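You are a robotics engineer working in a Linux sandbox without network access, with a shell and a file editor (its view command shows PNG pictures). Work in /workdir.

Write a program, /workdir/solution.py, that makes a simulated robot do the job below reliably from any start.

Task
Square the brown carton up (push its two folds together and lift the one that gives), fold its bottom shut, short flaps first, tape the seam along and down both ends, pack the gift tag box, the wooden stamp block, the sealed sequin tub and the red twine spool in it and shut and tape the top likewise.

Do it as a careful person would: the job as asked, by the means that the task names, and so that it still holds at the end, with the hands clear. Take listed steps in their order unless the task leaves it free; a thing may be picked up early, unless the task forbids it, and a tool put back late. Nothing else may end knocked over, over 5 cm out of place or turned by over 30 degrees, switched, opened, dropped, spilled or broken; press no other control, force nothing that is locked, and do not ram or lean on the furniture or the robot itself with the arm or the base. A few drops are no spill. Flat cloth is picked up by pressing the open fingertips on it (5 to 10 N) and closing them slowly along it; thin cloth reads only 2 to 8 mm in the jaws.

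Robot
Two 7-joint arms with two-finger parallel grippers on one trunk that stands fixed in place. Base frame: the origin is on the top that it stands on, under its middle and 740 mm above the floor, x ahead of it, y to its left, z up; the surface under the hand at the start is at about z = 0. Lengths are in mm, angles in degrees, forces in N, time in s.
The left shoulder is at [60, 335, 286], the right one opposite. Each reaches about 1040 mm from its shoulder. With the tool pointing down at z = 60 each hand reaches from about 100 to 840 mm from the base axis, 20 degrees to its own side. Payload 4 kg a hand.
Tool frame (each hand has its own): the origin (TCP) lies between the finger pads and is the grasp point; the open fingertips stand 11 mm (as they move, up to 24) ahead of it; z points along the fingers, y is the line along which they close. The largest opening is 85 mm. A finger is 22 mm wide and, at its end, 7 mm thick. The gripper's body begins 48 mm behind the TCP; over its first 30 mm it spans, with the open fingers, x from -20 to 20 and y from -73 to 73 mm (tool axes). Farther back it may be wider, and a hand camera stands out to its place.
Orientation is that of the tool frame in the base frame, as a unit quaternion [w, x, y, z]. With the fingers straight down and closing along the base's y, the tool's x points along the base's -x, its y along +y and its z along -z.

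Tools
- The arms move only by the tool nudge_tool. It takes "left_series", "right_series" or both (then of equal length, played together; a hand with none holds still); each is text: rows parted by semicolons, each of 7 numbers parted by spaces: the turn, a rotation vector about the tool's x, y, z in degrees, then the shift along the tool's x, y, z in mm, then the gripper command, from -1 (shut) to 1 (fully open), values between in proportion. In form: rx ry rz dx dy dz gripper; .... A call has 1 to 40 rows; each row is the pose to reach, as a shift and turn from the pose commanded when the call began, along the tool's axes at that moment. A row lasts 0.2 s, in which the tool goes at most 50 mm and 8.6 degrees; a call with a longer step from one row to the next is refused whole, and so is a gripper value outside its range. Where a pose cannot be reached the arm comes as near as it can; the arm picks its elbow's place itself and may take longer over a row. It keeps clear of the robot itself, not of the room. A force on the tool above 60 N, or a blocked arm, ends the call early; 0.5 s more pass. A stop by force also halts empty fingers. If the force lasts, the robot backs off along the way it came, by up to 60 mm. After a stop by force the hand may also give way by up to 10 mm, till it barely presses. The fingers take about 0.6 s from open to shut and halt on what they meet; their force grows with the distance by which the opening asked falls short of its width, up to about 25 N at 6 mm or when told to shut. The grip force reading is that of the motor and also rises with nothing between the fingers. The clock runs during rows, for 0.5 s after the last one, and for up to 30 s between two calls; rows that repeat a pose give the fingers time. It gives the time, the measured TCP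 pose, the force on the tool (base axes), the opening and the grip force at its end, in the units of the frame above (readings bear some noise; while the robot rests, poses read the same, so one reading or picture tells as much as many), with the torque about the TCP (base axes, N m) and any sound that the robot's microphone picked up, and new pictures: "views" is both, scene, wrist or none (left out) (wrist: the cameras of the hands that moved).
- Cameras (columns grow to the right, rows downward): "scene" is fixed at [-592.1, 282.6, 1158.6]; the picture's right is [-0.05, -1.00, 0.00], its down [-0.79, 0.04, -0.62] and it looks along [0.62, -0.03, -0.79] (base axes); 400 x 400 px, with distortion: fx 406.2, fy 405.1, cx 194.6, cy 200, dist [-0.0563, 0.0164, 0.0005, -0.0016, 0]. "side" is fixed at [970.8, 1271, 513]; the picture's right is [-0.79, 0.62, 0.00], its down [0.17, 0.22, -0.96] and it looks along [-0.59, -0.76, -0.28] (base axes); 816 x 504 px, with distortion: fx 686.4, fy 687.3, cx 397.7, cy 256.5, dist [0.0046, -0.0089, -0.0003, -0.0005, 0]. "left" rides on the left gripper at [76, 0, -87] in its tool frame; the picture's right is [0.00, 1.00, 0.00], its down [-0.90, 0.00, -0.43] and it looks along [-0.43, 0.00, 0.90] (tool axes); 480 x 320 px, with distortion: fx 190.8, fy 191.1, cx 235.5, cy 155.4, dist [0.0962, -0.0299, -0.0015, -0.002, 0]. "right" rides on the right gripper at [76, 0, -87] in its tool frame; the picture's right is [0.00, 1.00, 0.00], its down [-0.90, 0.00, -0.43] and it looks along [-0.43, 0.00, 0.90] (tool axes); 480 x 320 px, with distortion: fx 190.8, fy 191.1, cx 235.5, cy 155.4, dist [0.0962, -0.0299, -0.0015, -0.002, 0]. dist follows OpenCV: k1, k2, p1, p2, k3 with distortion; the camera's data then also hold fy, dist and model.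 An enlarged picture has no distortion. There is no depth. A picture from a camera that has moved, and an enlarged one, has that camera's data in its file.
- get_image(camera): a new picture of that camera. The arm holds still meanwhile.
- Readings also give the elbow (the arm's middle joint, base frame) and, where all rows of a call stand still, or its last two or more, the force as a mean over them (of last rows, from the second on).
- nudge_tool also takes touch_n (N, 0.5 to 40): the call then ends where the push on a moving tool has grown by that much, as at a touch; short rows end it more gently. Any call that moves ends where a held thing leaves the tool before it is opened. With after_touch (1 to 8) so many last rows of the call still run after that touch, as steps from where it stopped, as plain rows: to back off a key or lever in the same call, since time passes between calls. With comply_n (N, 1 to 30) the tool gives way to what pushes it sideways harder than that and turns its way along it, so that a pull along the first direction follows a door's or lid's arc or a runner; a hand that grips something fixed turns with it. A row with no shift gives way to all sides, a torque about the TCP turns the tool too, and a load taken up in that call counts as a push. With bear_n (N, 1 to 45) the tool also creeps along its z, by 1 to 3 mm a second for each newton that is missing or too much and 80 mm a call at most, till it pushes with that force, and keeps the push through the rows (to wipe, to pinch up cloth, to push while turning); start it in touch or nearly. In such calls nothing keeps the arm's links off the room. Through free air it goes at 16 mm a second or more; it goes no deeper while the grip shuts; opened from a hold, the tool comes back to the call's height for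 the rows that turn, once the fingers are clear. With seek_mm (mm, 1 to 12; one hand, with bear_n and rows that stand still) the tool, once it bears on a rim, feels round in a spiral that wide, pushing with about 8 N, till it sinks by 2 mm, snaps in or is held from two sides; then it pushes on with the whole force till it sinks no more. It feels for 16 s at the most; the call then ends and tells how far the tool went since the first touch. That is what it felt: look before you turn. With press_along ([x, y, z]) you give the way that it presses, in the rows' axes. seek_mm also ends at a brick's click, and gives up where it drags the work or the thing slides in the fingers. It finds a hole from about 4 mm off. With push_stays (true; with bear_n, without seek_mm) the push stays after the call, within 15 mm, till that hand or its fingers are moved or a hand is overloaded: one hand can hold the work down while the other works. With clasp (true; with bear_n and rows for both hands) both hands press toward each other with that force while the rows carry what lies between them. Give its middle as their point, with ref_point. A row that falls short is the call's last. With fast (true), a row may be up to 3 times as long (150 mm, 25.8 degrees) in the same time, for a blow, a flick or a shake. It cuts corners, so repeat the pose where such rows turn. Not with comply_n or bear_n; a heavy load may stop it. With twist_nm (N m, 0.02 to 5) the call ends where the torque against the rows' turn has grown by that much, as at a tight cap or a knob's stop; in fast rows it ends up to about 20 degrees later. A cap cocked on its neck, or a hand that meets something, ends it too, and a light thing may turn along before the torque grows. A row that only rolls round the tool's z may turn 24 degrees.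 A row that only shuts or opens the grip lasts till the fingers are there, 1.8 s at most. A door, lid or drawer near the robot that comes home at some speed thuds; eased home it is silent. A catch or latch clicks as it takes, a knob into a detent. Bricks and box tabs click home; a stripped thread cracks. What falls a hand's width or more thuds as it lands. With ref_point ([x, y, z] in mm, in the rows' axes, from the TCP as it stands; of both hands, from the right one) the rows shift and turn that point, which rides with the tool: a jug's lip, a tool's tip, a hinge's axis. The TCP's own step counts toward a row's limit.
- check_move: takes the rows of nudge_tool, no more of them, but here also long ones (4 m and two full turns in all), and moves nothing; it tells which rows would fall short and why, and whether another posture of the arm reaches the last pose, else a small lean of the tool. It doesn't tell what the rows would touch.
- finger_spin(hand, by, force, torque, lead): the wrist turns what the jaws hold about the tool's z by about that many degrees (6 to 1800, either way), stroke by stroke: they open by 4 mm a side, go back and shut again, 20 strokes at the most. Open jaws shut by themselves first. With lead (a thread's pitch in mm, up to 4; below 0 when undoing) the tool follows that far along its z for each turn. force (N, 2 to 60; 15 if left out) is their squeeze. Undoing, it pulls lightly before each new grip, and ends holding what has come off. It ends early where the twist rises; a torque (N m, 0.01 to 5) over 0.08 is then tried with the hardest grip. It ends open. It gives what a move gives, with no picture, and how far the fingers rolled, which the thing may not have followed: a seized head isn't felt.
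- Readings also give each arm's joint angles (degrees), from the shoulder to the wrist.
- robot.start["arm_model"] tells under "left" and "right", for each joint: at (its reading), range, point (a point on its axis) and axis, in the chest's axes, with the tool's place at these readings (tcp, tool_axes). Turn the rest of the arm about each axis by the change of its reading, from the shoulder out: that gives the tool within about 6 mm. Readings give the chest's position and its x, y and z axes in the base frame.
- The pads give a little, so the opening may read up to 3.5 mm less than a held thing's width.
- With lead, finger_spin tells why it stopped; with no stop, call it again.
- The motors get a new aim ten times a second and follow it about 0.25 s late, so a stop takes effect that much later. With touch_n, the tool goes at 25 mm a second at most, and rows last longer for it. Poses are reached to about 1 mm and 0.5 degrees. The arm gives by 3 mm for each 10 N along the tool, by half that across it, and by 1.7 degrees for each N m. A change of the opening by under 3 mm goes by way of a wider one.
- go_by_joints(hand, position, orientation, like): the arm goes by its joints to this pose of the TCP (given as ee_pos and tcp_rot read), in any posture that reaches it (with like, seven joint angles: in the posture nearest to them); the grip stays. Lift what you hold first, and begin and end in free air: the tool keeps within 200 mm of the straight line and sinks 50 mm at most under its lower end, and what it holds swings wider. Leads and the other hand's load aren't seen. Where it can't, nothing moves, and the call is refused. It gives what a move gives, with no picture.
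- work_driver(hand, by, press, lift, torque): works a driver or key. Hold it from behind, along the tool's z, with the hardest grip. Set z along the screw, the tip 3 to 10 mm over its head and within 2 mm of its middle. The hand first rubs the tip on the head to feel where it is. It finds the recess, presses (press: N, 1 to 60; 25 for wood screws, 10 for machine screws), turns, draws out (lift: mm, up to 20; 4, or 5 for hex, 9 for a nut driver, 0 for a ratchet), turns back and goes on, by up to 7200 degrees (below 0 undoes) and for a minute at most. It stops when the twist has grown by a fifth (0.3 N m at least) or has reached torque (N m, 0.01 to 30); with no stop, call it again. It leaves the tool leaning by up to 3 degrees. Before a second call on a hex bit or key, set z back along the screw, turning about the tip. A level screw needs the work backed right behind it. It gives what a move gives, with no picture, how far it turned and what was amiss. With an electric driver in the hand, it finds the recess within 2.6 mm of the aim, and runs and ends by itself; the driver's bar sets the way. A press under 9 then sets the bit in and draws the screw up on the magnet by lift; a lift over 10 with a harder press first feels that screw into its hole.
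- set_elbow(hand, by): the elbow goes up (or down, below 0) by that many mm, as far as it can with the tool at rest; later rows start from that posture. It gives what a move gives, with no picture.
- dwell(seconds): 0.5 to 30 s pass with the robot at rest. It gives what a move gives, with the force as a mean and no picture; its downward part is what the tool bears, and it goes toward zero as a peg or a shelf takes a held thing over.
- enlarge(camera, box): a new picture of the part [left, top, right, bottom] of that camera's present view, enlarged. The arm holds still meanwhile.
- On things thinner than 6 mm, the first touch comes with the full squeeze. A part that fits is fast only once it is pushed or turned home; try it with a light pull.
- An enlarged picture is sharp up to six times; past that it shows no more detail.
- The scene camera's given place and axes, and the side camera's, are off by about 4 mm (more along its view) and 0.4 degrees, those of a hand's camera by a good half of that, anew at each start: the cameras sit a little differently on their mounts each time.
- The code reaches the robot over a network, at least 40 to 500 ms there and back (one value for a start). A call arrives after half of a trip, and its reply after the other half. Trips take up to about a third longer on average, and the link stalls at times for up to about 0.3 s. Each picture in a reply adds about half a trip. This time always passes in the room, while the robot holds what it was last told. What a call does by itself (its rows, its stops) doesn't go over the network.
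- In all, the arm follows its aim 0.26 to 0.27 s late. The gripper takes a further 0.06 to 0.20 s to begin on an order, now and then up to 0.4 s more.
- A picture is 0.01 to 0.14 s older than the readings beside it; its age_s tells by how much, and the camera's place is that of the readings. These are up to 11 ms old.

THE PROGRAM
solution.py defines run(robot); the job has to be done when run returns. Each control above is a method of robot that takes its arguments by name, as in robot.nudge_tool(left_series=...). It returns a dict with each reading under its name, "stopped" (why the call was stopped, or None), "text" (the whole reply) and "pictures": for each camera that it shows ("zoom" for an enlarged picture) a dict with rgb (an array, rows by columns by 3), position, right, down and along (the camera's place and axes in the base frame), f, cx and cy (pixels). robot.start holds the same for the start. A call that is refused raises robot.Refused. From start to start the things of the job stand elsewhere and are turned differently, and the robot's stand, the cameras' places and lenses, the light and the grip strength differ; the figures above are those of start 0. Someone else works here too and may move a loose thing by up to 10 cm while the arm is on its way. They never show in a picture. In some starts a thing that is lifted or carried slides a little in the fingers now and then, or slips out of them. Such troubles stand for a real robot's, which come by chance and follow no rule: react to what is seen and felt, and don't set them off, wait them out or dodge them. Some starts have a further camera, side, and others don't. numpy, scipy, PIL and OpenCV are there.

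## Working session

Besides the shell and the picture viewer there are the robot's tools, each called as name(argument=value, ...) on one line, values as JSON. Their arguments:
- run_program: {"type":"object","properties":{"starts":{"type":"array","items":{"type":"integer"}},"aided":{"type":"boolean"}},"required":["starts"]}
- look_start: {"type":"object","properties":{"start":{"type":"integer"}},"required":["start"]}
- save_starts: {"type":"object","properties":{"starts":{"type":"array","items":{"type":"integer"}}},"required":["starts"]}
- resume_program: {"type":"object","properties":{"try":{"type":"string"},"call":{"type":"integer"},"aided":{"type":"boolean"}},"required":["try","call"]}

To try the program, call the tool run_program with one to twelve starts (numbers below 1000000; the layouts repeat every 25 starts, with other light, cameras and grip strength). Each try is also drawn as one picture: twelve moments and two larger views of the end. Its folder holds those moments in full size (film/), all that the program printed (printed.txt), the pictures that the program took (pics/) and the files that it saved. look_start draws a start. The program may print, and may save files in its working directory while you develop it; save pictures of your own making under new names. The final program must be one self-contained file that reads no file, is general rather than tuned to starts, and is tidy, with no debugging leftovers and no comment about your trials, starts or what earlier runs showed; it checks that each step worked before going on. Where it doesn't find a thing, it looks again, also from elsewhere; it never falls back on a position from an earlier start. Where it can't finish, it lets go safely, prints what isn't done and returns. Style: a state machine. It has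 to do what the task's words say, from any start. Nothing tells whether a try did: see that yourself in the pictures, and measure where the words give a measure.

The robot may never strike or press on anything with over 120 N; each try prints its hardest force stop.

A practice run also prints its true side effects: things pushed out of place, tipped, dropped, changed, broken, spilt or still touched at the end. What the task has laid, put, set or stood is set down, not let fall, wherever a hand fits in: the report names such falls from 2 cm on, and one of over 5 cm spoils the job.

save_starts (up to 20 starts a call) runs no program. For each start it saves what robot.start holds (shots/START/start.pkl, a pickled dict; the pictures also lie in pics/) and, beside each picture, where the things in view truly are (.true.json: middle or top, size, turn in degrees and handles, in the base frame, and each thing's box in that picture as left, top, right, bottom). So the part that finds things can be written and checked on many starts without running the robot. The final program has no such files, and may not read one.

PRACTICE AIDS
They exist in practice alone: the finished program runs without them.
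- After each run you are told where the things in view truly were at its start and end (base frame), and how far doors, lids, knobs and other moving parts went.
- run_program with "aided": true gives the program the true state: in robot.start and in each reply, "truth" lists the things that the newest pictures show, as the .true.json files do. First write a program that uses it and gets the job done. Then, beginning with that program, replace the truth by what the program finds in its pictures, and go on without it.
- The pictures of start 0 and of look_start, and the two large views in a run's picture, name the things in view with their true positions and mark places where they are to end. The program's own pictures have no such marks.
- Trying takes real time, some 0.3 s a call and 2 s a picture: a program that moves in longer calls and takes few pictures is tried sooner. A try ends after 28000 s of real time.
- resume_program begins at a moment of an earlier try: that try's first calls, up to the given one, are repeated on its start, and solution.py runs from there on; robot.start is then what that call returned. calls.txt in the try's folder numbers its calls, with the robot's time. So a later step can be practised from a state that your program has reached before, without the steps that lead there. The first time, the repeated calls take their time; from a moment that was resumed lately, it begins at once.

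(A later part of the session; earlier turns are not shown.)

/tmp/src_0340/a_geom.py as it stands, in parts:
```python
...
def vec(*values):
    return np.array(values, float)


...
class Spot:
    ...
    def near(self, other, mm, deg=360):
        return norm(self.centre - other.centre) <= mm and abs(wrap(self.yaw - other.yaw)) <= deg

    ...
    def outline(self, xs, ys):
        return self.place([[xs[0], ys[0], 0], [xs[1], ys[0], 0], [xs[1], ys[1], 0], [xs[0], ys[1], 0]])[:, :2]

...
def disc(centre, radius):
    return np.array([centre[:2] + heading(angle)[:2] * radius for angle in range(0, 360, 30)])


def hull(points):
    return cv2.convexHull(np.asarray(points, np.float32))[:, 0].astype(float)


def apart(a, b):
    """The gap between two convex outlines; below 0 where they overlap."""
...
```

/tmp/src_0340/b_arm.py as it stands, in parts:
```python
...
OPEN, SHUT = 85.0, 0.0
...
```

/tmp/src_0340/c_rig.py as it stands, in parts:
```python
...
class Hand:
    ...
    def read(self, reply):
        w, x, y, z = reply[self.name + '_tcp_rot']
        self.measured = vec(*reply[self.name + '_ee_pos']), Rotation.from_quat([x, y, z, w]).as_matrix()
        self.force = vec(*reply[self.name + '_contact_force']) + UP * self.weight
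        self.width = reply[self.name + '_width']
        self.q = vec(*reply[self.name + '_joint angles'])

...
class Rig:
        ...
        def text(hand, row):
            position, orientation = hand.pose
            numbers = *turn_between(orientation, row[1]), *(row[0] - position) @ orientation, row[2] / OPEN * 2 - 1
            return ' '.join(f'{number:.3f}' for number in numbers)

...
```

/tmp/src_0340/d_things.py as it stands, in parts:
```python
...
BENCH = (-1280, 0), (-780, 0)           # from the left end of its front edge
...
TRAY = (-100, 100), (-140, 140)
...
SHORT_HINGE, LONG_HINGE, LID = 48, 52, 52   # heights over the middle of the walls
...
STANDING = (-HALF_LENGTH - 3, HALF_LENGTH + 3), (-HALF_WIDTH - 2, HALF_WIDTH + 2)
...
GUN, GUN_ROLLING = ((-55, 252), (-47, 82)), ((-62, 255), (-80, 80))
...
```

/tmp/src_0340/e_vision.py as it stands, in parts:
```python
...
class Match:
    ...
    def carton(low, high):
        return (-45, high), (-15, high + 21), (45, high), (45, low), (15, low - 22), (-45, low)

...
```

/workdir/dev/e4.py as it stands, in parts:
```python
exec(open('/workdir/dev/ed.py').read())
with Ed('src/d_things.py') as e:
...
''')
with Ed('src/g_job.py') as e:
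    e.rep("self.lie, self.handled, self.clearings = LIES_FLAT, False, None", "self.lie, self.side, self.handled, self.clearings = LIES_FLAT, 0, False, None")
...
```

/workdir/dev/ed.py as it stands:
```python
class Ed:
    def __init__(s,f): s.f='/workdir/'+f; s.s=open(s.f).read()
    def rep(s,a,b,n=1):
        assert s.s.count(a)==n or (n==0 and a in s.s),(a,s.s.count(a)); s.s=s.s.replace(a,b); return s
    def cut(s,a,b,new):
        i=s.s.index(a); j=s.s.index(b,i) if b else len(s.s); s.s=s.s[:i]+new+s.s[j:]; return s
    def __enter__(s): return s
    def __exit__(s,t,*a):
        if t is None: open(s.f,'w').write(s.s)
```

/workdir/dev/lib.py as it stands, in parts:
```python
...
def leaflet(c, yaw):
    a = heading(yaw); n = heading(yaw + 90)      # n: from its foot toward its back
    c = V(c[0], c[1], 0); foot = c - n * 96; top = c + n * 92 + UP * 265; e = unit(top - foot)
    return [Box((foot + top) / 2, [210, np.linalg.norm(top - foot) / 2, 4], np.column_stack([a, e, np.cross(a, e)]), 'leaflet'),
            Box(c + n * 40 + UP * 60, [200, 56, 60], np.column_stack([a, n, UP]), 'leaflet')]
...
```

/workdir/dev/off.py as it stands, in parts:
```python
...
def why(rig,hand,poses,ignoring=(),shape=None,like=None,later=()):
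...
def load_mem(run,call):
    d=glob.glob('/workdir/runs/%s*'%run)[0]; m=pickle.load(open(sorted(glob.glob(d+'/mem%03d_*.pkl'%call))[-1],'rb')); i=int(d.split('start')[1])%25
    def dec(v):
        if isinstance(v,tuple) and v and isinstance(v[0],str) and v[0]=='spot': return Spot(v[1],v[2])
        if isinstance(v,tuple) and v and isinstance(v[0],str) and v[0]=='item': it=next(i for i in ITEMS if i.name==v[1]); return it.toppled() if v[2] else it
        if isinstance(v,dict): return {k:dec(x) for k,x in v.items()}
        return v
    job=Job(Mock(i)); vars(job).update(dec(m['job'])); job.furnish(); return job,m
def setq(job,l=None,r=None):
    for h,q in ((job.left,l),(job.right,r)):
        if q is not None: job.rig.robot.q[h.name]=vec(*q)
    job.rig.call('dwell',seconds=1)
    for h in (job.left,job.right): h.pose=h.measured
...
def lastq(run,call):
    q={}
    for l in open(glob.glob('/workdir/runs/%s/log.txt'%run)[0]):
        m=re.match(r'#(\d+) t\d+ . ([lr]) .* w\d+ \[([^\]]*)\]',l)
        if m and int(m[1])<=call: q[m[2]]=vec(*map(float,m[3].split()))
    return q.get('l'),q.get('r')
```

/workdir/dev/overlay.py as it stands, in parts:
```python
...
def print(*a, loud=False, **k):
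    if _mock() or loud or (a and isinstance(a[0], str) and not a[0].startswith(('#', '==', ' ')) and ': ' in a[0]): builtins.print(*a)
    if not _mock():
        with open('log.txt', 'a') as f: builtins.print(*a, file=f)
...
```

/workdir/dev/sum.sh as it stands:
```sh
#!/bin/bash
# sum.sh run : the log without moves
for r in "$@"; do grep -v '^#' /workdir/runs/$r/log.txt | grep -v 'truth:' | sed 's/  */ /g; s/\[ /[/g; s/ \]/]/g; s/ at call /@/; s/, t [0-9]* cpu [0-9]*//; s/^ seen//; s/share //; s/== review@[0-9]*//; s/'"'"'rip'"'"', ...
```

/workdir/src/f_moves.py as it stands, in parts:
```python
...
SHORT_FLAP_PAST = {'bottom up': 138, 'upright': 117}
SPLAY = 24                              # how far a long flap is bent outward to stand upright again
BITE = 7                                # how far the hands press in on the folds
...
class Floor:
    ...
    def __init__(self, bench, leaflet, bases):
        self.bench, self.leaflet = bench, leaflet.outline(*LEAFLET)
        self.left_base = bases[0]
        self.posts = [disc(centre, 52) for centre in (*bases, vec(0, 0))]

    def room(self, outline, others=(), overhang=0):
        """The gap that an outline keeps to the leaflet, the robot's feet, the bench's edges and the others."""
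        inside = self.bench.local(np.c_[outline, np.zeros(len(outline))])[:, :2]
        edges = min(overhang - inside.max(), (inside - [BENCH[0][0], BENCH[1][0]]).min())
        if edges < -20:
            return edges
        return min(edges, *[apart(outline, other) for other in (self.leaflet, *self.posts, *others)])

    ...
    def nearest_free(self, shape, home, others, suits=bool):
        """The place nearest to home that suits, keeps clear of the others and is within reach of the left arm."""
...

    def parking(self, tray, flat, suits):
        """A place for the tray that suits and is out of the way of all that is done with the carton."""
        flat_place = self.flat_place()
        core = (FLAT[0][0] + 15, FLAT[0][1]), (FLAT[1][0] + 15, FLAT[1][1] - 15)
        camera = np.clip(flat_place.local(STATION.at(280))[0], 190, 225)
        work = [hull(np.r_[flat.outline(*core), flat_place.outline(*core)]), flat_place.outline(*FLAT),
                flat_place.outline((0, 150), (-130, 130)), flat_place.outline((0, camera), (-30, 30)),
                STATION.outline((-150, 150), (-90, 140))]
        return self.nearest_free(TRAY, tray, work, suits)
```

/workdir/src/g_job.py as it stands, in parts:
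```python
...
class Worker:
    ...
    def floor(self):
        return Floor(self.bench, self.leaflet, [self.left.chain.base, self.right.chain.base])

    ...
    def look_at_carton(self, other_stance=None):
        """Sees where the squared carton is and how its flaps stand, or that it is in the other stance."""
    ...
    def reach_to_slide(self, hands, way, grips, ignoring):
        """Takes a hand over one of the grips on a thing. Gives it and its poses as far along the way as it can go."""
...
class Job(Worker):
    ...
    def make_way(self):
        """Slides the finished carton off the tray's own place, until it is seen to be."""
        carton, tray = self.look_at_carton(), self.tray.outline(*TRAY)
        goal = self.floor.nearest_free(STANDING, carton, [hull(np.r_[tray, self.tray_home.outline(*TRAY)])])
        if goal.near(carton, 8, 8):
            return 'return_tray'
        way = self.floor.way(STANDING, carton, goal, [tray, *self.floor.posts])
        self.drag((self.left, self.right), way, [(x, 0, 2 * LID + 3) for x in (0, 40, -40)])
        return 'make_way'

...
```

```bash
cd /workdir && sed -i 's/^SPLAY = 24 /SPLAY = 20 /' src/f_moves.py && cat src/b_arm.py | sed -n 1,110p; grep -n "def disc" -A8 src/a_geom.py; grep -n "def apart" -A16 src/a_geom.py; grep -n "class Spot" -A50 src/a_geom.py
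```

```text
# ---------------------------------------------------------------------------------------------- the robot's shape

# Balls that wrap an arm: from joint, to joint, share of the way, axis of the offset, offset, radius.
ARM_BALLS = [(1, 3, 0, 1, 32, 52), (1, 3, 0, 1, -32, 52), (1, 3, .2, 1, 22, 46), (1, 3, .2, 1, -22, 46),
             (1, 3, .38, 1, 0, 50), (1, 3, .52, 1, 0, 46), (1, 3, .66, 1, 0, 50), (1, 3, .82, 3, 20, 44),
             (1, 3, .82, 3, -20, 44), (1, 3, 1, 3, 30, 50), (1, 3, 1, 3, -30, 50), (3, 5, .25, 3, 18, 42),
             (3, 5, .25, 3, -18, 42), (3, 5, .45, 3, 0, 42), (3, 5, .62, 3, 0, 40), (3, 5, .8, 5, 0, 50),
             (3, 5, 1, 5, 27, 42), (3, 5, 1, 5, -27, 42), (5, 6, .35, 5, 0, 52), (5, 6, .7, 5, 0, 40)]
ARM_MIX = np.array([np.eye(7)[a] * (1 - t) + np.eye(7)[b] * t for a, b, t, _, _, _ in ARM_BALLS])
ARM_SIDE = np.array([np.eye(7)[axis] * offset for _, _, _, axis, offset, _ in ARM_BALLS])
ARM_RADII = vec(*[ball[5] for ball in ARM_BALLS])
WRIST = 15                              # from this ball on, the pose of the tool decides where they are
# Balls that wrap a hand without its fingers: x, y, z in the tool frame, radius.
HAND_BALLS = vec([0, 0, -140, 42], [0, 0, -100, 40], [0, 0, -70, 24], [76, 0, -92, 24], [45, 0, -110, 18],
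                 [-42, 0, -100, 22], [58, 30, -160, 22], [58, -30, -160, 22])
HAND_CAMERA = vec(76, 0, -87)
OPEN, SHUT = 85.0, 0.0
EMPTY = 8                               # fingers that shut further than this have lost their load
GIVE = vec(.65, .65, .3)                # how far a hand that points down gives, in mm for each N
TRUNK = [Rod([-12, 0, 110], [-159, 0, 729], 24, 'mast'), Rod([-159, 0, 760], [-120, 0, 870], 75, 'head'),
         Block(vec(-15, 0, 105), vec(92, 28, 20), np.eye(3), 'bracket'), Rod([0, 0, 0], [0, 0, 50], 48, 'foot')]


def tip_reach(opening):
    """How far the fingertips stand ahead of the TCP."""
    return 24 - 13 * (opening / OPEN) ** 2


def hand_balls(opening):
    half, tip = opening / 2, tip_reach(opening)
    finger = [(half + 4, tip - 9, 9), (half + 6, tip - 28, 12), (half * .7 + 20, tip - 55, 20),
              (half * .4 + 28, -80, 22)]
    return np.r_[HAND_BALLS, [[0, side * y, z, radius] for side in (1, -1) for y, z, radius in finger]]


def hand_room(pose, opening, solids):
    """The gap between the hand at that pose and the nearest of the solids."""
    balls = hand_balls(opening)
    centres = pose[0] + balls[:, :3] @ pose[1].T
    return min(((solid.distance(centres) - balls[:, 3]).min() for solid in solids), default=math.inf)


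def fingertips_at(point, orientation, opening=SHUT, normal=None):
    """The pose with the middle of the fingertips at point, or with their edge on the plane through it."""
    position = point - orientation[:, 2] * tip_reach(opening)
    if normal is not None:
        across = np.abs(normal @ orientation)
        position = position + normal * (across[0] * 11 + across[1] * (opening / 2 + 7))
    return position, orientation, opening


class Chain:
    """The kinematics of one arm. Its methods take a batch of postures."""

    def __init__(self, start, name):
        model, chest = start['arm_model'][name], vec(*start['chest position'])
        self.zero, self.limits = vec(*model['at']), vec(*model['range'])
        self.points, self.tcp = vec(*model['point']) + chest, vec(*model['tcp']) + chest
        self.axes = np.array([unit(axis) for axis in model['axis']])
        self.tool = Rotation.from_matrix(vec(*model['tool_axes']).T).as_matrix()
        self.cross = np.array([np.cross(np.eye(3), axis) for axis in self.axes])
        self.base = self.points[0] * [1, 1, 0]
        self.pedestal = Rod(self.base, self.base + UP * 230, 52, 'pedestal')

    def forward(self, q):
        """The tool's position and orientation, and the joints' points and axes."""
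        angle = np.radians(np.atleast_2d(q) - self.zero)[..., None, None]
        turns = np.eye(3) + np.sin(angle) * self.cross + (1 - np.cos(angle)) * (self.cross @ self.cross)
        count = len(turns)
        turn, shift = np.broadcast_to(np.eye(3), (count, 3, 3)), np.zeros((count, 3))
        points, joint_axes = np.empty((count, 7, 3)), np.empty((count, 7, 3))
        for i in range(7):
            points[:, i], joint_axes[:, i] = turn @ self.points[i] + shift, turn @ self.axes[i]
            turn = turn @ turns[:, i]
            shift = points[:, i] - turn @ self.points[i]
        return turn @ self.tcp + shift, turn @ self.tool, points, joint_axes

    def follow(self, pose, q, rounds):
        """The postures that reach the pose with the least change, as rows do, and whether each got there."""
        q = np.atleast_2d(q).copy()
        for _ in range(rounds):
            position, orientation, points, joint_axes = self.forward(q)
            turn = Rotation.from_matrix(pose[1] @ orientation.transpose(0, 2, 1)).as_rotvec()
            error = np.c_[(pose[0] - position) / 300, turn]
            there = np.abs(error).max(1) < 3e-3
            if there.all():
                break
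            rates = np.concatenate([np.cross(joint_axes, position[:, None] - points) / 300, joint_axes], 2)
            weights = np.linalg.solve(rates.transpose(0, 2, 1) @ rates + 1e-3 * np.eye(6), error[..., None])
            change = np.degrees(rates @ weights)[..., 0]
            q += change * 30 / np.maximum(np.abs(change).max(1, keepdims=True), 30)
        return q, there

    def slack(self, q):
        """How far the joints are from their limits. The elbow's angle, which no posture changes, counts fourfold."""
        return (np.minimum(q - self.limits[:, 0], self.limits[:, 1] - q) * [1, 1, 1, 4, 1, 1, 1]).min(-1)

    def postures(self, pose):
        """A spread of postures that reach the pose."""
        def mirrored(q, i):
            other = q.copy()
            other[:, i:i + 3] = q[:, i:i + 3] * [1, -1, 1] + [180, 0, 180]
            return other

        seeds = np.random.default_rng(0).uniform(*self.limits.T, (48, 7)) * .8
        q, there = self.follow(pose, seeds, 22)
        q = q[there]
        q = np.where(q[:, 3:4] < 0, mirrored(q, 2), q)
        q = np.r_[q, mirrored(q, 0)]
        q = wrap(np.r_[q, mirrored(q, 4)])
195:def disc(centre, radius):
196-    return np.array([centre[:2] + heading(angle)[:2] * radius for angle in range(0, 360, 30)])
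197-
198-
199-def hull(points):
200-    return cv2.convexHull(np.asarray(points, np.float32))[:, 0].astype(float)
201-
202-
203-def apart(a, b):
203:def apart(a, b):
204-    """The gap between two convex outlines; below 0 where they overlap."""
205-    edges = np.r_[a - np.roll(a, 1, 0), b - np.roll(b, 1, 0)]
206-    normals = edges[:, ::-1] * [1, -1] / norm(edges, axis=1, keepdims=True)
207-    a, b = a @ normals.T, b @ normals.T
208-    return np.maximum(a.min(0) - b.max(0), b.min(0) - a.max(0)).max()
209-
210-
114:class Spot:
115-    """A place on the bench with a heading; x points along the heading and y to its left."""
116-
117-    def __init__(self, centre, yaw):
118-        self.centre = vec(centre[0], centre[1], 0)
119-        self.yaw = float(yaw)
120-        self.x, self.y = heading(yaw), heading(yaw + 90)
121-        self.axes = np.column_stack([self.x, self.y, UP])
122-
123-    def at(self, x=0.0, y=0.0, z=0.0):
124-        return self.centre + self.x * x + self.y * y + UP * z
125-
126-    def place(self, points):
127-        return self.centre + np.asarray(points, float) @ self.axes.T
128-
129-    def local(self, points):
130-        return (points - self.centre) @ self.axes
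131-
132-    def moved(self, x=0.0, y=0.0, turn=0.0):
133-        return Spot(self.at(x, y), self.yaw + turn)
134-
135-    def near(self, other, mm, deg=360):
136-        return norm(self.centre - other.centre) <= mm and abs(wrap(self.yaw - other.yaw)) <= deg
137-
138-    def toward(self, other, share):
139-        return Spot(self.centre + (other.centre - self.centre) * share, self.yaw + wrap(other.yaw - self.yaw) * share)
140-
141-    def along_with(self, before, rider):
142-        """Where a rider comes to lie when its carrier moves from before to here."""
143-        return Spot(self.place(before.local(rider.centre)), rider.yaw + self.yaw - before.yaw)
144-
145-    def outline(self, xs, ys):
146-        return self.place([[xs[0], ys[0], 0], [xs[1], ys[0], 0], [xs[1], ys[1], 0], [xs[0], ys[1], 0]])[:, :2]
147-
148-    def block(self, xs, ys, zs, name):
149-        middle = self.at(np.mean(xs), np.mean(ys), np.mean(zs))
150-        return Block(middle, vec(np.ptp(xs), np.ptp(ys), np.ptp(zs)) / 2, self.axes, name)
151-
152-
153-class Solid:
154-    """An obstacle. It gives its distance from points, and tells which of the balls round an arm it can meet."""
155-
156-    meets = slice(2, None)
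157-
158-
159-class Block(Solid):
160-    def __init__(self, centre, half, orientation, name):
161-        self.centre, self.half, self.orientation, self.name = centre, half, orientation, name
162-
163-    def distance(self, points):
164-        beyond = np.abs((points - self.centre) @ self.orientation) - self.half
```

```bash
cd /workdir && cat runs/081_start223/printed.txt; grep -n get_image runs/081_start223/calls.txt | tail -42 | awk '{print $1, $2}' | tr '\n' ' '; W=200 dev/sum.sh 080_start148 | tail -12; W=200 dev/sum.sh 070_start123 | tail -8; ls runs | tail -30 | tr '\n' ' '
```

```text
make_way: stopped in row 15 (right hand): the arm was blocked (hand on something outside)
make_way: cannot find the carton
make_way: cannot find the carton
make_way: cannot find the carton
make_way: cannot find the carton
make_way: cannot find the carton
make_way: cannot find the carton
Not done: putting the tape gun and the tray back
514:514 1312.0 532:532 1385.9 534:534 1389.3 547:547 1435.4 549:549 1440.0 552:552 1448.3 555:555 1465.3 562:562 1476.1 569:569 1494.6 573:573 1505.8 576:576 1511.3 578:578 1515.5 594:594 1561.3 598:598 1572.7 603:603 1585.2 607:607 1593.8 612:612 1613.1 614:614 1617.9 617:617 1624.1 624:624 1644.5 630:630 1660.8 637:637 1675.4 644:644 1697.1 646:646 1701.8 649:649 1707.7 656:656 1728.8 665:665 1747.3 671:671 1763.4 676:676 1783.0 678:678 1787.9 681:681 1793.6 689:689 1808.5 695:695 1822.7 700:700 1835.3 705:705 1854.3 708:708 1861.1 711:711 1867.3 718:718 1884.3 724:724 1897.0 729:729 1910.6 736:736 1931.2 739:739 1937.8 seek_item@324  lies (110, 54, 32)  gift tag box [397.1 442.1] yaw 12.7 1.00 n 46 err [-0.4 -0.1 0.7]  lies (110, 54, 32)  gift tag box [397. 442.3] yaw 12.7 1.00 n 55 err [-0.4 0.2 0.7]   carton uprig
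pick@330  gift tag box [395.6 441.8] yaw 12.4 1.00 n 65 err [1. 0.5 0.4] pick: the left hand cannot get there 
recover@336  leaflet [141.3 436.] yaw 101.2 0.86 n 244 err [1.7 0.5 0.2]   carton upright [420.4 26.8] yaw 44.6 [0.5 0.7 2. 0.2] 0.95 n 146 err [-1.3 1.5 0.6] 
seek_item@342  lies (110, 54, 32)  gift tag box [397.3 442.3] yaw 12.8 1.00 n 46 err [-0.7 -0.1 0.8]  lies (110, 54, 32)  gift tag box [396.6 441.8] yaw 12.5 1.00 n 55 err [0.2 -0.1 0.5]   carton upri
pick@349  gift tag box [395.6 441.9] yaw 12.4 1.00 n 65 err [0.9 0.6 0.4] pick: the left hand cannot get there 
recover@353  leaflet [141. 436.1] yaw 101.3 0.86 n 242 err [1.5 0.7 0.3]   carton upright [420.2 28.3] yaw 44.5 [0.3 0.4 0.6 1.5] 0.95 n 145 err [-1.5 -0. 0.5] 
seek_item@359  lies (110, 54, 32)  gift tag box [397.4 441.8] yaw 12.5 1.00 n 46 err [-0.5 -0.5 0.5]  lies (110, 54, 32)  gift tag box [396.6 441.9] yaw 12.2 1.00 n 55 err [0.1 -0. 0.2]   carton uprig
pick@366  gift tag box [395.7 441.7] yaw 12.4 1.00 n 65 err [1. 0.3 0.4] pick: the left hand cannot get there 
recover@370  leaflet [141.2 436.3] yaw 101.3 0.87 n 244 err [1.5 0.4 0.3]   carton upright [420.2 28.1] yaw 44.5 [0.4 0.6 1. 1.3] 0.93 n 145 err [-1.5 0.2 0.5] 
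give_up@375 Not done: packing the gift tag box; packing the wooden stamp block; packing the sealed sequin tub; packing the red twine spool; shutting and taping its top; putting the tape gun and the tr
over@375, t 1077 give_up MB 341 cpu 311 

return_gun@460  tape gun [-8. 247.2] yaw -89.4 0.88 n 128 err [3.4 -0.9 0.6] 
make_way@485  carton upright [428. 34.5] yaw 42.5 [74.7 77. 89.3 89.7] 0.85 n 197 err [3.1 0.3 0.5] 
make_way@493  carton upright [77.6 138.7] yaw 57.5 [77.7 81.2 89.6 89.9] 0.87 n 199 err [1.9 -1.6 0.5] 
return_tray@498  tray [502.1 349.5] yaw -5.9 0.85 n 103 err [-3.4 1.8 0.1] 
return_tray@516  tray [380.9 33.5] yaw -5.3 0.80 n 95 err [-4.4 3.9 0.7] 
finish@524 The carton is packed, shut and taped. 
over@526, t 1331 finish 

075_start117 076_start117 077_start121 078_start121 079_start121 080_start125 080_start127 080_start128 080_start129 080_start130 080_start131 080_start132 080_start133 080_start136 080_start142 080_start143 080_start148 081_start201 081_start206 081_start209 081_start210 081_start212 081_start213 081_start214 081_start216 081_start219 081_start220 081_start223 081_start224 082_start214 
```

View /workdir/runs/081_start223/film.png

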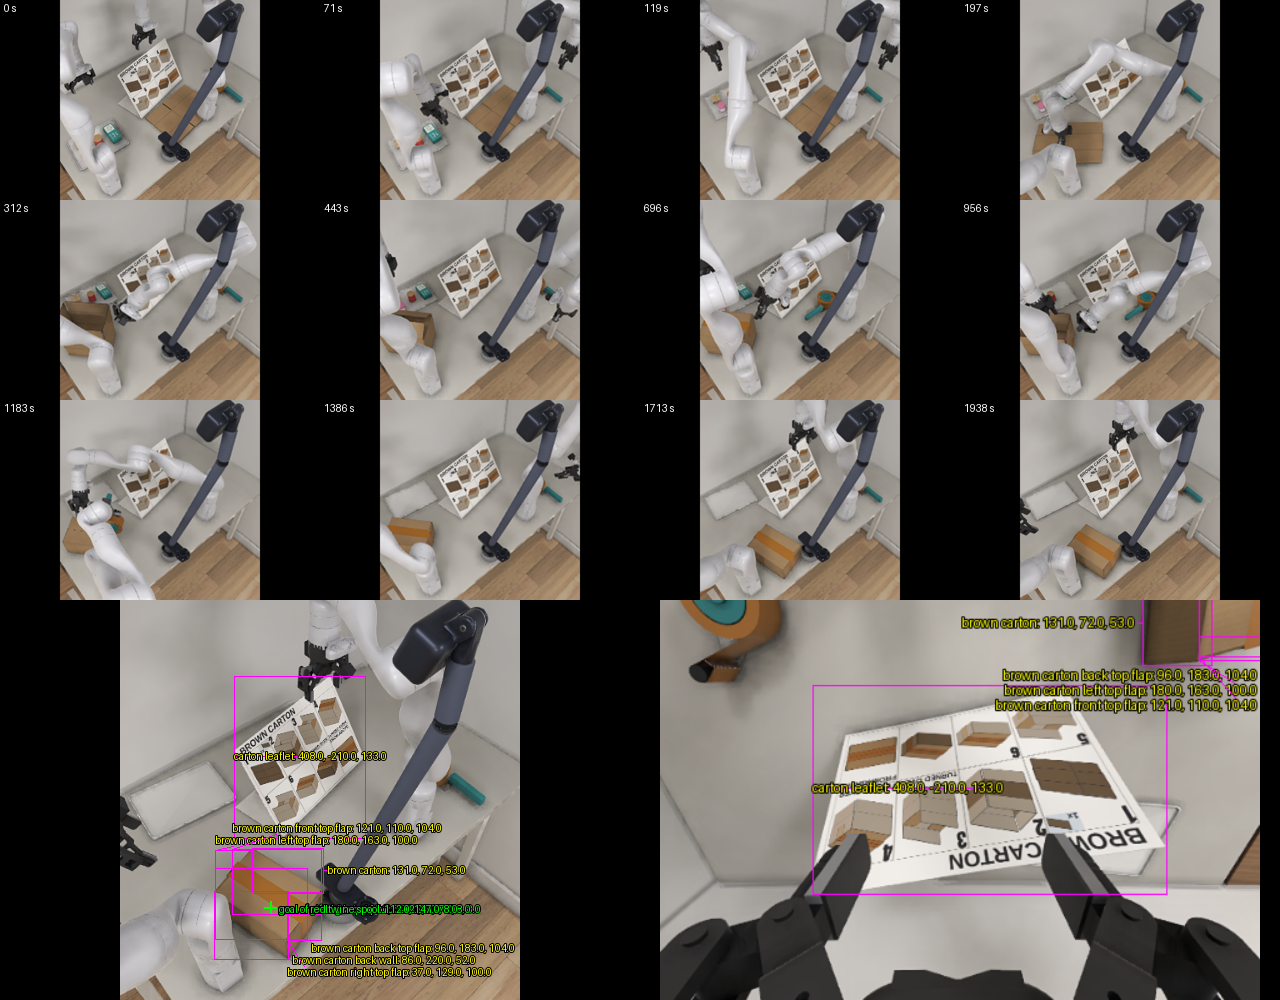

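```bash
cd /workdir && ls runs/*/mem*make_way.pkl | awk -F/ '{print $2, $3}' | awk '!s[$1]++' | tr '\n' ' '; cat > dev/t3.py <<'E'
exec(open('/workdir/dev/off.py').read())
import os
seen=set()
for f in sorted(glob.glob('/workdir/runs/0[78]*/mem*make_way.pkl')):
    run=f.split('/')[-2]; n=int(run.split('start')[1])%25
    if run in seen or n not in (6,23): continue
    seen.add(run); call=int(f.split('/')[-1][3:6])
    job,m=load_mem(run,call); carton=job.carton; tray=job.tray.outline(*TRAY)
    print(run,call,'carton',carton.centre,carton.yaw,'tray',job.tray.centre,job.tray.yaw,'home',job.tray_home.centre,job.tray_home.yaw,'leaflet',job.leaflet.centre,job.leaflet.yaw, 'gun', job.gun.centre, job.gun.yaw)
    for r in (1,90,120,140):
        goal=job.floor.nearest_free(STANDING,carton,[hull(np.r_[tray,job.tray_home.outline(*TRAY)]),disc(vec(0,0),r)])
        print('  ',r,goal.centre,goal.yaw,'room',job.floor.room(goal.outline(*STANDING),[hull(np.r_[tray,job.tray_home.outline(*TRAY)]),disc(vec(0,0),r)],25))
E
timeout 500 python3 dev/t3.py
```

```text
060_start13 mem428_make_way.pkl 067_start104 mem484_make_way.pkl 067_start105 mem471_make_way.pkl 067_start106 mem523_make_way.pkl 069_start111 mem506_make_way.pkl 070_start100 mem440_make_way.pkl 070_start102 mem452_make_way.pkl 070_start103 mem444_make_way.pkl 070_start107 mem444_make_way.pkl 070_start109 mem430_make_way.pkl 070_start110 mem459_make_way.pkl 070_start112 mem430_make_way.pkl 070_start123 mem485_make_way.pkl 071_start101 mem444_make_way.pkl 071_start108 mem558_make_way.pkl 071_start113 mem436_make_way.pkl 071_start114 mem414_make_way.pkl 071_start115 mem434_make_way.pkl 071_start116 mem477_make_way.pkl 071_start119 mem424_make_way.pkl 071_start120 mem426_make_way.pkl 071_start121 mem431_make_way.pkl 080_start125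 mem518_make_way.pkl 080_start127 mem435_make_way.pkl 080_start128 mem453_make_way.pkl 080_start129 mem710_make_way.pkl 080_start130 mem734_make_way.pkl 080_start131 mem580_make_way.pkl 080_start132 mem456_make_way.pkl 080_start133 mem486_make_way.pkl 080_start143 mem430_make_way.pkl 070_start123 485 carton [328.3 272.8   0. ] 42.652376245013265 tray [605.8 104.3   0. ] -6.080928112299183 home [291.9 249.7   0. ] -5.929375513867187 leaflet [ 405.8 -208.8    0. ] 101.71183557922748 gun [  29.5 -563.3    0. ] -4.131806411142992
   1 [150.6 -28.5   0. ] 57.652376245013265 room 11.497225195976924
   90 [ 131.3 -128.7    0. ] 42.652376245013265 room 16.771404613761618
   120 [ 151.6 -168.5    0. ] 57.652376245013265 room 7.981822406666566
   140 [ 611.6 -165.1    0. ] 87.65237624501327 room 7.698665146412516
080_start131 580 carton [328.1 272.8   0. ] 41.97532496744451 tray [609.3 198.8   0. ] -6.956348340899395 home [283.8 240.3   0. ] 37.45022002010735 leaflet [ 462.2 -207.4    0. ] 83.25718412208982 gun [  84.  -551.5    0. ] -7.626892765898076
   1 [191.2 -28.6   0. ] 41.97532496744451 room 20.265005019979604
   90 [211.5 -48.4   0. ] 41.97532496744451 room 11.842571370644677
   120 [231.7 -68.2   0. ] 41.97532496744451 room 11.14754433162237
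   140 [231.7 -68.2   0. ] 56.97532496744451 room 12.583642583032969
```

```bash
cd /workdir && python3 - <<'E'
exec(open('/workdir/dev/ed.py').read())
with Ed('src/f_moves.py') as e:
    e.rep("""        self.posts = [disc(centre, 52) for centre in (*bases, vec(0, 0))]
""","""        self.posts = [disc(centre, 52) for centre in (*bases, vec(0, 0))]
        self.nook = hull(np.r_[self.posts[0], disc(vec(25, 0), 52)])    # from the left foot to the mast's bracket
""")
with Ed('src/g_job.py') as e:
    e.rep("""        carton, tray = self.look_at_carton(), self.tray.outline(*TRAY)
        goal = self.floor.nearest_free(STANDING, carton, [hull(np.r_[tray, self.tray_home.outline(*TRAY)])])
        if goal.near(carton, 8, 8):
            return 'return_tray'
        way = self.floor.way(STANDING, carton, goal, [tray, *self.floor.posts])
""","""        carton, tray, floor = self.look_at_carton(), self.tray.outline(*TRAY), self.floor
        lane = hull(np.r_[tray, self.tray_home.outline(*TRAY)])
        if apart(carton.outline(*STANDING), lane) > 3:
            return 'return_tray'
        goal = floor.nearest_free(STANDING, carton, [lane, floor.nook])
        if goal.near(carton, 8, 8):
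            return 'return_tray'
        way = floor.way(STANDING, carton, goal, [tray, floor.nook, *floor.posts])
""")
E
cat > dev/t3.py <<'E'
exec(open('/workdir/dev/off.py').read())
import os
from PIL import Image, ImageDraw
seen=set(); ims=[]
for f in sorted(glob.glob('/workdir/runs/0[678]*/mem*make_way.pkl')):
    run=f.split('/')[-2]; n=int(run.split('start')[1])%25
    if run in seen or n not in (6,23,0,4,7): continue
    seen.add(run); call=int(f.split('/')[-1][3:6])
    job,m=load_mem(run,call); carton=job.carton; tray=job.tray.outline(*TRAY); floor=job.floor
    l,r=lastq(run,call); setq(job,l,r)
    lane=hull(np.r_[tray,job.tray_home.outline(*TRAY)])
    goal=floor.nearest_free(STANDING,carton,[lane,floor.nook])
    way=floor.way(STANDING,carton,goal,[tray,floor.nook,*floor.posts])
    print(run,call,goal.centre,goal.yaw,'room %.0f'%floor.room(goal.outline(*STANDING),[lane,floor.nook],25),'way',[round(min(apart(s.outline(*STANDING),o) for o in (floor.nook,floor.leaflet,tray,*floor.posts))) for s in way])
    grips = [(point, turn, OPEN) for point, turn in itertools.product([(x, 0, 2 * LID + 3) for x in (0, 40, -40)], (0, -45, -90, 45, 180, 135))]
    try:
        h,poses=job.reach_to_slide((job.left,job.right),way,grips,('carton',)); print('   ',h.name,len(poses),'of',len(way),why(job.rig,h,poses,('carton','other arm'),like=h.q))
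    except Trouble as t: print(t)
    im=Image.new('RGB',(400,440),'white'); d=ImageDraw.Draw(im); P=lambda o:[(200-p[1]*.3,330-p[0]*.3) for p in o]
    for o,c in [(job.bench.outline(*BENCH),'black'),(floor.nook,'grey'),(floor.leaflet,'blue'),(tray,'green'),(job.tray_home.outline(*TRAY),'lime'),(job.gun.outline(*GUN),'teal'),*[(p,'grey') for p in floor.posts],*[(s.outline(*STANDING),'orange') for s in way],(goal.outline(*STANDING),'red')]: d.polygon(P(o),outline=c)
    d.text((2,2),run,fill='black'); ims.append(im)
W=Image.new('RGB',(400*4,440*2),'white')
for k,i in enumerate(ims[:8]): W.paste(i,(k%4*400,k//4*440))
W.save('/workdir/dev/m.png')
E
timeout 550 python3 dev/t3.py
```

```text
067_start104 484 [695.7 355.6   0. ] 42.92663057833096 room 9 way [6, 12, 10, 10, 15, 10, 15, 8, 9, 18]
    left 10 of 10 50 leaflet ball 28 step 0/16 [ 60  22  61 134 -31  39 -18]
067_start106 523 [208.1 -49.2   0. ] 41.49240371825421 room 20 way [43, 52, 61, 54, 43, 32, 21, 14, 28]
    left 9 of 9 37 mast ball 10 step 8/9 [ 60  22  62 134 -32  39 -16]
070_start100 440 [241.7 161.4   0. ] 42.193430662481724 room 11 way [77, 66, 48, 29, 11]
    left 5 of 5 50 joint 4 step 3/5 [ 60  22  62 135 -31  39 -16]
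070_start107 444 [ 301.4 -295.5    0. ] 41.99193044965427 room 6 way [25, 21, 11, -13, -42, -64, -101, -100, -33, -4, 10, 10, 10, 6]
    left 6 of 14 23 leaflet ball 28 step 7/8 [ -4  16 -20 133  10  33 -65]
070_start123 485 [170.6 -28.4   0. ] 72.65237624501327 room 13 way [65, 64, 51, 39, 25, 17, 16, 14, 13]
    left 9 of 9 36 bracket ball 33 step 8/9 [ -3  16 -18 133   9  33 -64]
080_start125 518 [243. 159.   0.] 41.901216436079345 room 13 way [76, 66, 49, 31, 13]
    left 5 of 5 50 joint 4 step 3/5 [-26  21 -47 132  27  36 -83]
080_start129 710 [728.6 327.8   0. ] 40.51472565125461 room 12 way [21, 22, 15, 18, 14, 15, 16, 15, 13, 19, 21]
    left 11 of 11 50 joint 6 step 18/19 [-26  19 -44 134  24  35 -76]
080_start131 580 [211.5 -48.4   0. ] 41.97532496744451 room 21 way [53, 63, 65, 55, 44, 34, 24, 17, 31]
    left 9 of 9 50 bracket ball 34 step 8/9 [-28  23 -50 132  29  37 -86]
080_start132 456 [187.2 185.9   0. ] 86.20053657202537 room 7 way [26, 31, 23, 18, 16, 7]
    left 6 of 6 35 joint 4 step 4/6 [-116  -22 -118  135  -31   39  -20]
```

View /workdir/dev/m.png

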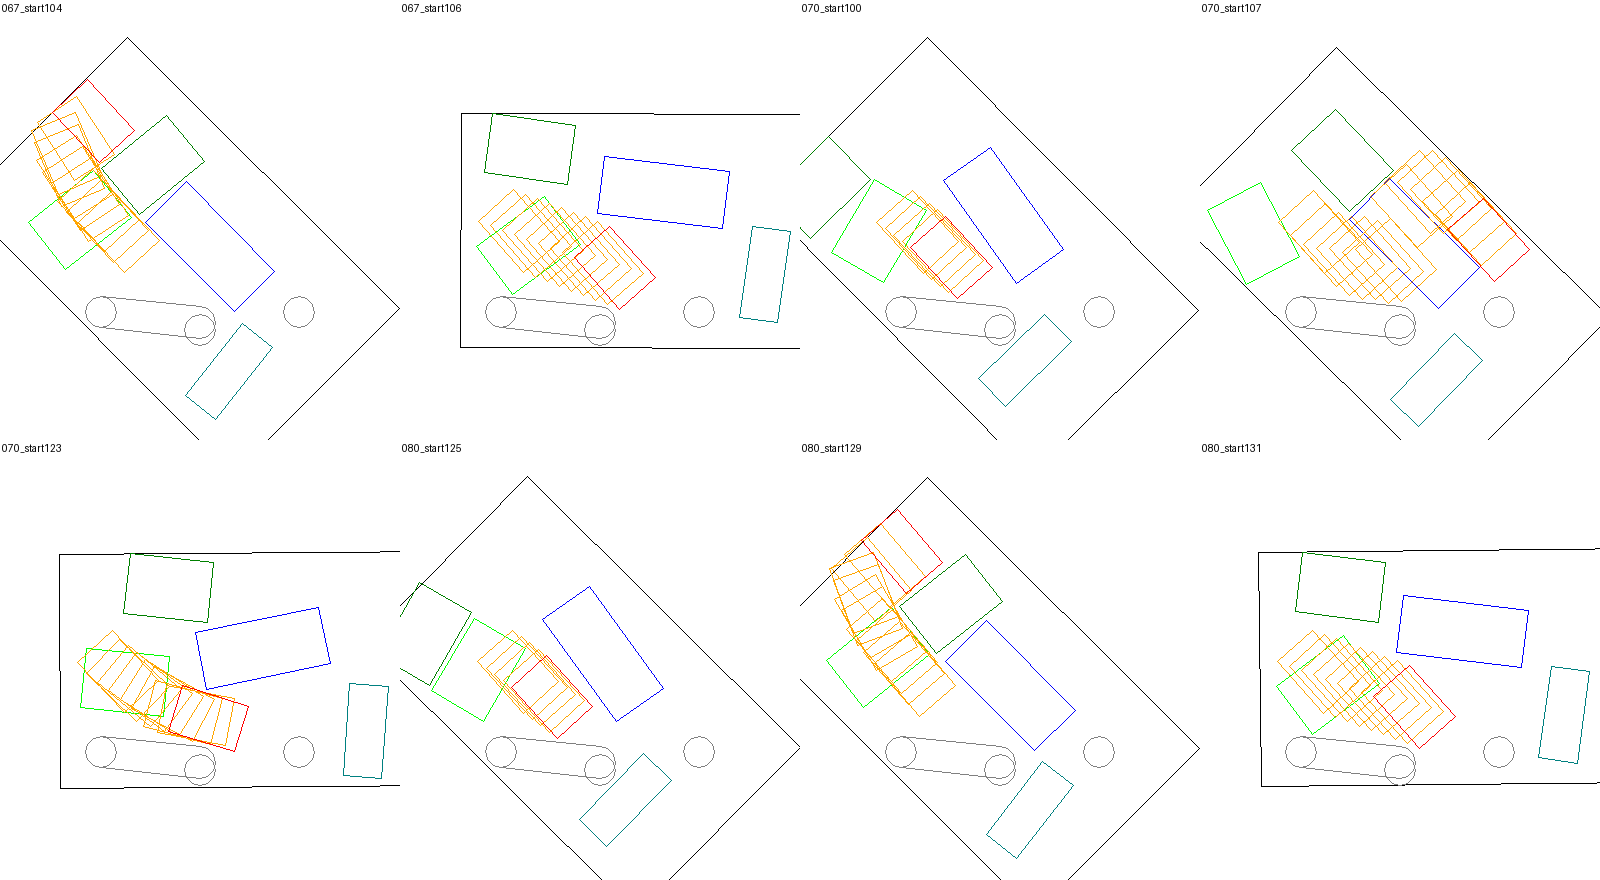

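```bash
cd /workdir && python3 - <<'E'
exec(open('/workdir/dev/ed.py').read())
with Ed('src/f_moves.py') as e:
    e.rep("""        self.nook = hull(np.r_[self.posts[0], disc(vec(25, 0), 52)])    # from the left foot to the mast's bracket
""","")
    e.rep("""    def parking(self, tray, flat, suits):
""","""    def siding(self, carton, lane):
        \"\"\"A place for the carton off the lane, on this side of the leaflet and not in the nook beside the mast.\"\"\"
        def suits(spot):
            return apart(hull(np.r_[disc(carton.centre, 30), disc(spot.centre, 30)]), self.leaflet) > 0

        nook = hull(np.r_[disc(self.left_base, 10), disc(vec(20, 0), 52)])
        return self.nearest_free(STANDING, carton, [lane, nook], suits)

    def parking(self, tray, flat, suits):
""")
with Ed('src/g_job.py') as e:
    e.rep("""        carton, tray, floor = self.look_at_carton(), self.tray.outline(*TRAY), self.floor
        lane = hull(np.r_[tray, self.tray_home.outline(*TRAY)])
        if apart(carton.outline(*STANDING), lane) > 3:
            return 'return_tray'
        goal = floor.nearest_free(STANDING, carton, [lane, floor.nook])
        if goal.near(carton, 8, 8):
            return 'return_tray'
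        way = floor.way(STANDING, carton, goal, [tray, floor.nook, *floor.posts])
""","""        carton, tray = self.look_at_carton(), self.tray.outline(*TRAY)
        lane = hull(np.r_[tray, self.tray_home.outline(*TRAY)])
        goal = carton if apart(carton.outline(*STANDING), lane) > 3 else self.floor.siding(carton, lane)
        if goal.near(carton, 8, 8):
            return 'return_tray'
        way = self.floor.way(STANDING, carton, goal, [tray, *self.floor.posts])
""")
E
cat > dev/t3.py <<'E'
exec(open('/workdir/dev/off.py').read())
import os
from PIL import Image, ImageDraw
seen=set(); ims=[]
for f in sorted(glob.glob('/workdir/runs/0[678]*/mem*make_way.pkl')):
    run=f.split('/')[-2]; n=int(run.split('start')[1])%25
    if run in seen: continue
    seen.add(run); call=int(f.split('/')[-1][3:6])
    job,m=load_mem(run,call); carton=job.carton; tray=job.tray.outline(*TRAY); floor=job.floor
    l,r=lastq(run,call); setq(job,l,r)
    lane=hull(np.r_[tray,job.tray_home.outline(*TRAY)])
    if apart(carton.outline(*STANDING), lane) > 3: print(run,'free'); continue
    goal=floor.siding(carton,lane)
    way=floor.way(STANDING,carton,goal,[tray,*floor.posts])
    print(run,goal.centre[:2],'%.0f'%goal.yaw,'room %.0f'%floor.room(goal.outline(*STANDING),[lane],25),'way',min(round(min(apart(s.outline(*STANDING),o) for o in (floor.leaflet,tray,*floor.posts))) for s in way),end=' ')
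    grips = [(point, turn, OPEN) for point, turn in itertools.product([(x, 0, 2 * LID + 3) for x in (0, 40, -40)], (0, -45, -90, 45, 180, 135))]
    try:
        h,poses=job.reach_to_slide((job.left,job.right),way,grips,('carton',)); print(h.name,len(poses),'of',len(way),why(job.rig,h,poses,('carton','other arm'),like=h.q)[:22])
    except Trouble as t: print(t)
    if len(way)<7: continue
    im=Image.new('RGB',(400,440),'white'); d=ImageDraw.Draw(im); P=lambda o:[(200-p[1]*.3,330-p[0]*.3) for p in o]
    for o,c in [(job.bench.outline(*BENCH),'black'),(floor.leaflet,'blue'),(tray,'green'),(job.tray_home.outline(*TRAY),'lime'),(job.gun.outline(*GUN),'teal'),*[(p,'grey') for p in floor.posts],*[(s.outline(*STANDING),'orange') for s in way],(goal.outline(*STANDING),'red')]: d.polygon(P(o),outline=c)
    d.text((2,2),run,fill='black'); ims.append(im)
W=Image.new('RGB',(400*4,440*2),'white')
for k,i in enumerate(ims[:8]): W.paste(i,(k%4*400,k//4*440))
W.save('/workdir/dev/m.png')
E
timeout 550 python3 dev/t3.py
```

```text
060_start13 [295.9 239.8] 42 room 22 way 22 left 3 of 3 50 joint 4 step 2/3 [ 
067_start104 [695.7 355.6] 43 room 9 way 6 left 10 of 10 50 leaflet ball 28 ste
067_start105 [232.7 195.3] 43 room 9 way 1 left 5 of 5 45 joint 4 step 4/5 [-
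067_start106 [208.1 -49.2] 41 room 20 way 27 left 9 of 9 37 mast ball 10 step 8
069_start111 [266.2 273.7] 41 room 11 way 48 left 4 of 4 37 joint 4 step 3/4 [-
070_start100 [227.6 175.6] 42 room 15 way 55 left 5 of 5 50 joint 4 step 4/5 [ 
070_start102 [269.3 242.2] 42 room 9 way 8 left 4 of 4 50 joint 4 step 3/4 [ 
070_start103 [567.9 230.7] 41 room 13 way 12 left 7 of 7 50 joint 1 step 11/12 
070_start107 [227.5 170.7] 42 room 7 way 16 left 5 of 5 50 joint 4 step 4/5 [ 
070_start109 [267.7 222.1] 42 room 28 way 28 left 4 of 4 50 joint 4 step 3/4 [ 
070_start110 [254.6 260.7] 42 room 13 way 14 left 4 of 4 26 joint 4 step 3/4 [-
070_start112 [227.7 174.6] 43 room 17 way 20 left 5 of 5 50 joint 4 step 4/5 [ 
070_start123 [170.6 -28.4] 73 room 13 way 13 left 9 of 9 35 joint 7 step 8/9 [-
071_start101 [223.4 199.9] 42 room 14 way 12 left 5 of 5 29 joint 4 step 4/5 [-
071_start108 [250.8 225.2] 45 room 10 way 27 left 4 of 4 42 joint 4 step 3/4 [-
071_start113 [299.  248.6] 43 room 17 way 24 left 3 of 3 50 joint 1 step 2/3 [1
071_start114 [297.9 247. ] 43 room 18 way 18 left 3 of 3 50 joint 4 step 2/3 [1
071_start115 [252.4 202.3] 43 room 17 way 23 left 5 of 5 50 joint 4 step 4/5 [ 
071_start116 [221.2 179.1] 43 room 13 way 15 left 5 of 5 47 joint 4 step 4/5 [-
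071_start119 [424.9 628.2] -3 room 2 way 18 left 10 of 10 50 joint 1 step 0/11 [
071_start120 [257.3 204.2] 42 room 11 way 18 left 4 of 4 50 joint 4 step 3/4 [ 
071_start121 [254.  205.6] 43 room 23 way 23 left 4 of 4 50 joint 4 step 3/4 [ 
080_start125 [228.8 173.1] 42 room 18 way 54 left 5 of 5 50 joint 4 step 4/5 [-
080_start127 [264.3 218.5] 42 room 15 way 15 left 4 of 4 50 joint 4 step 3/4 [-
080_start128 [378.4 647. ] 42 room 11 way 19 left 10 of 10 50 joint 1 step 0/11 [
080_start129 [233.9 199.5] 41 room 11 way 11 left 5 of 5 45 joint 4 step 4/5 [ 
080_start130 [-138.3  170.4] 42 room 27 way 12 right 10 of 12 6 mast ball 13 step 9/
080_start131 [211.5 -48.4] 42 room 21 way 27 left 9 of 9 50 bracket ball 34 ste
080_start132 [187.2 185.9] 86 room 7 way 7 left 6 of 6 35 joint 4 step 4/6 [-
080_start133 [235.5 217.5] 46 room 26 way 11 left 5 of 5 31 joint 4 step 4/5 [ 
080_start143 [312.7 260. ] 43 room 21 way 46 left 3 of 3 50 joint 4 step 2/3 [-
```

```bash
cd /workdir && python3 - <<'E'
exec(open('/workdir/dev/ed.py').read())
with Ed('src/f_moves.py') as e:
    e.rep("""        \"\"\"A place for the carton off the lane, on this side of the leaflet and not in the nook beside the mast.\"\"\"
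        def suits(spot):
            return apart(hull(np.r_[disc(carton.centre, 30), disc(spot.centre, 30)]), self.leaflet) > 0
""","""        \"\"\"A place for the carton off the lane, on this side of the leaflet and of the nook beside the mast.\"\"\"
        def suits(spot):
            straight = hull(np.r_[disc(carton.centre, 30), disc(spot.centre, 30)])
            return apart(straight, self.leaflet) > 0 and apart(straight, nook) > 0
""")
E
timeout 550 python3 dev/t3.py | grep -E 'start1(30|28|19|03|04)'
```

```text
067_start104 [695.7 355.6] 43 room 9 way 6 left 10 of 10 50 leaflet ball 28 ste
070_start103 [567.9 230.7] 41 room 13 way 12 left 7 of 7 50 joint 1 step 11/12 
071_start119 [424.9 628.2] -3 room 2 way 18 left 10 of 10 50 joint 1 step 0/11 [
080_start128 [378.4 647. ] 42 room 11 way 19 left 10 of 10 50 joint 1 step 0/11 [
080_start130 [229.1 202. ] 42 room 7 way 12 left 5 of 5 34 joint 4 step 4/5 [-
```

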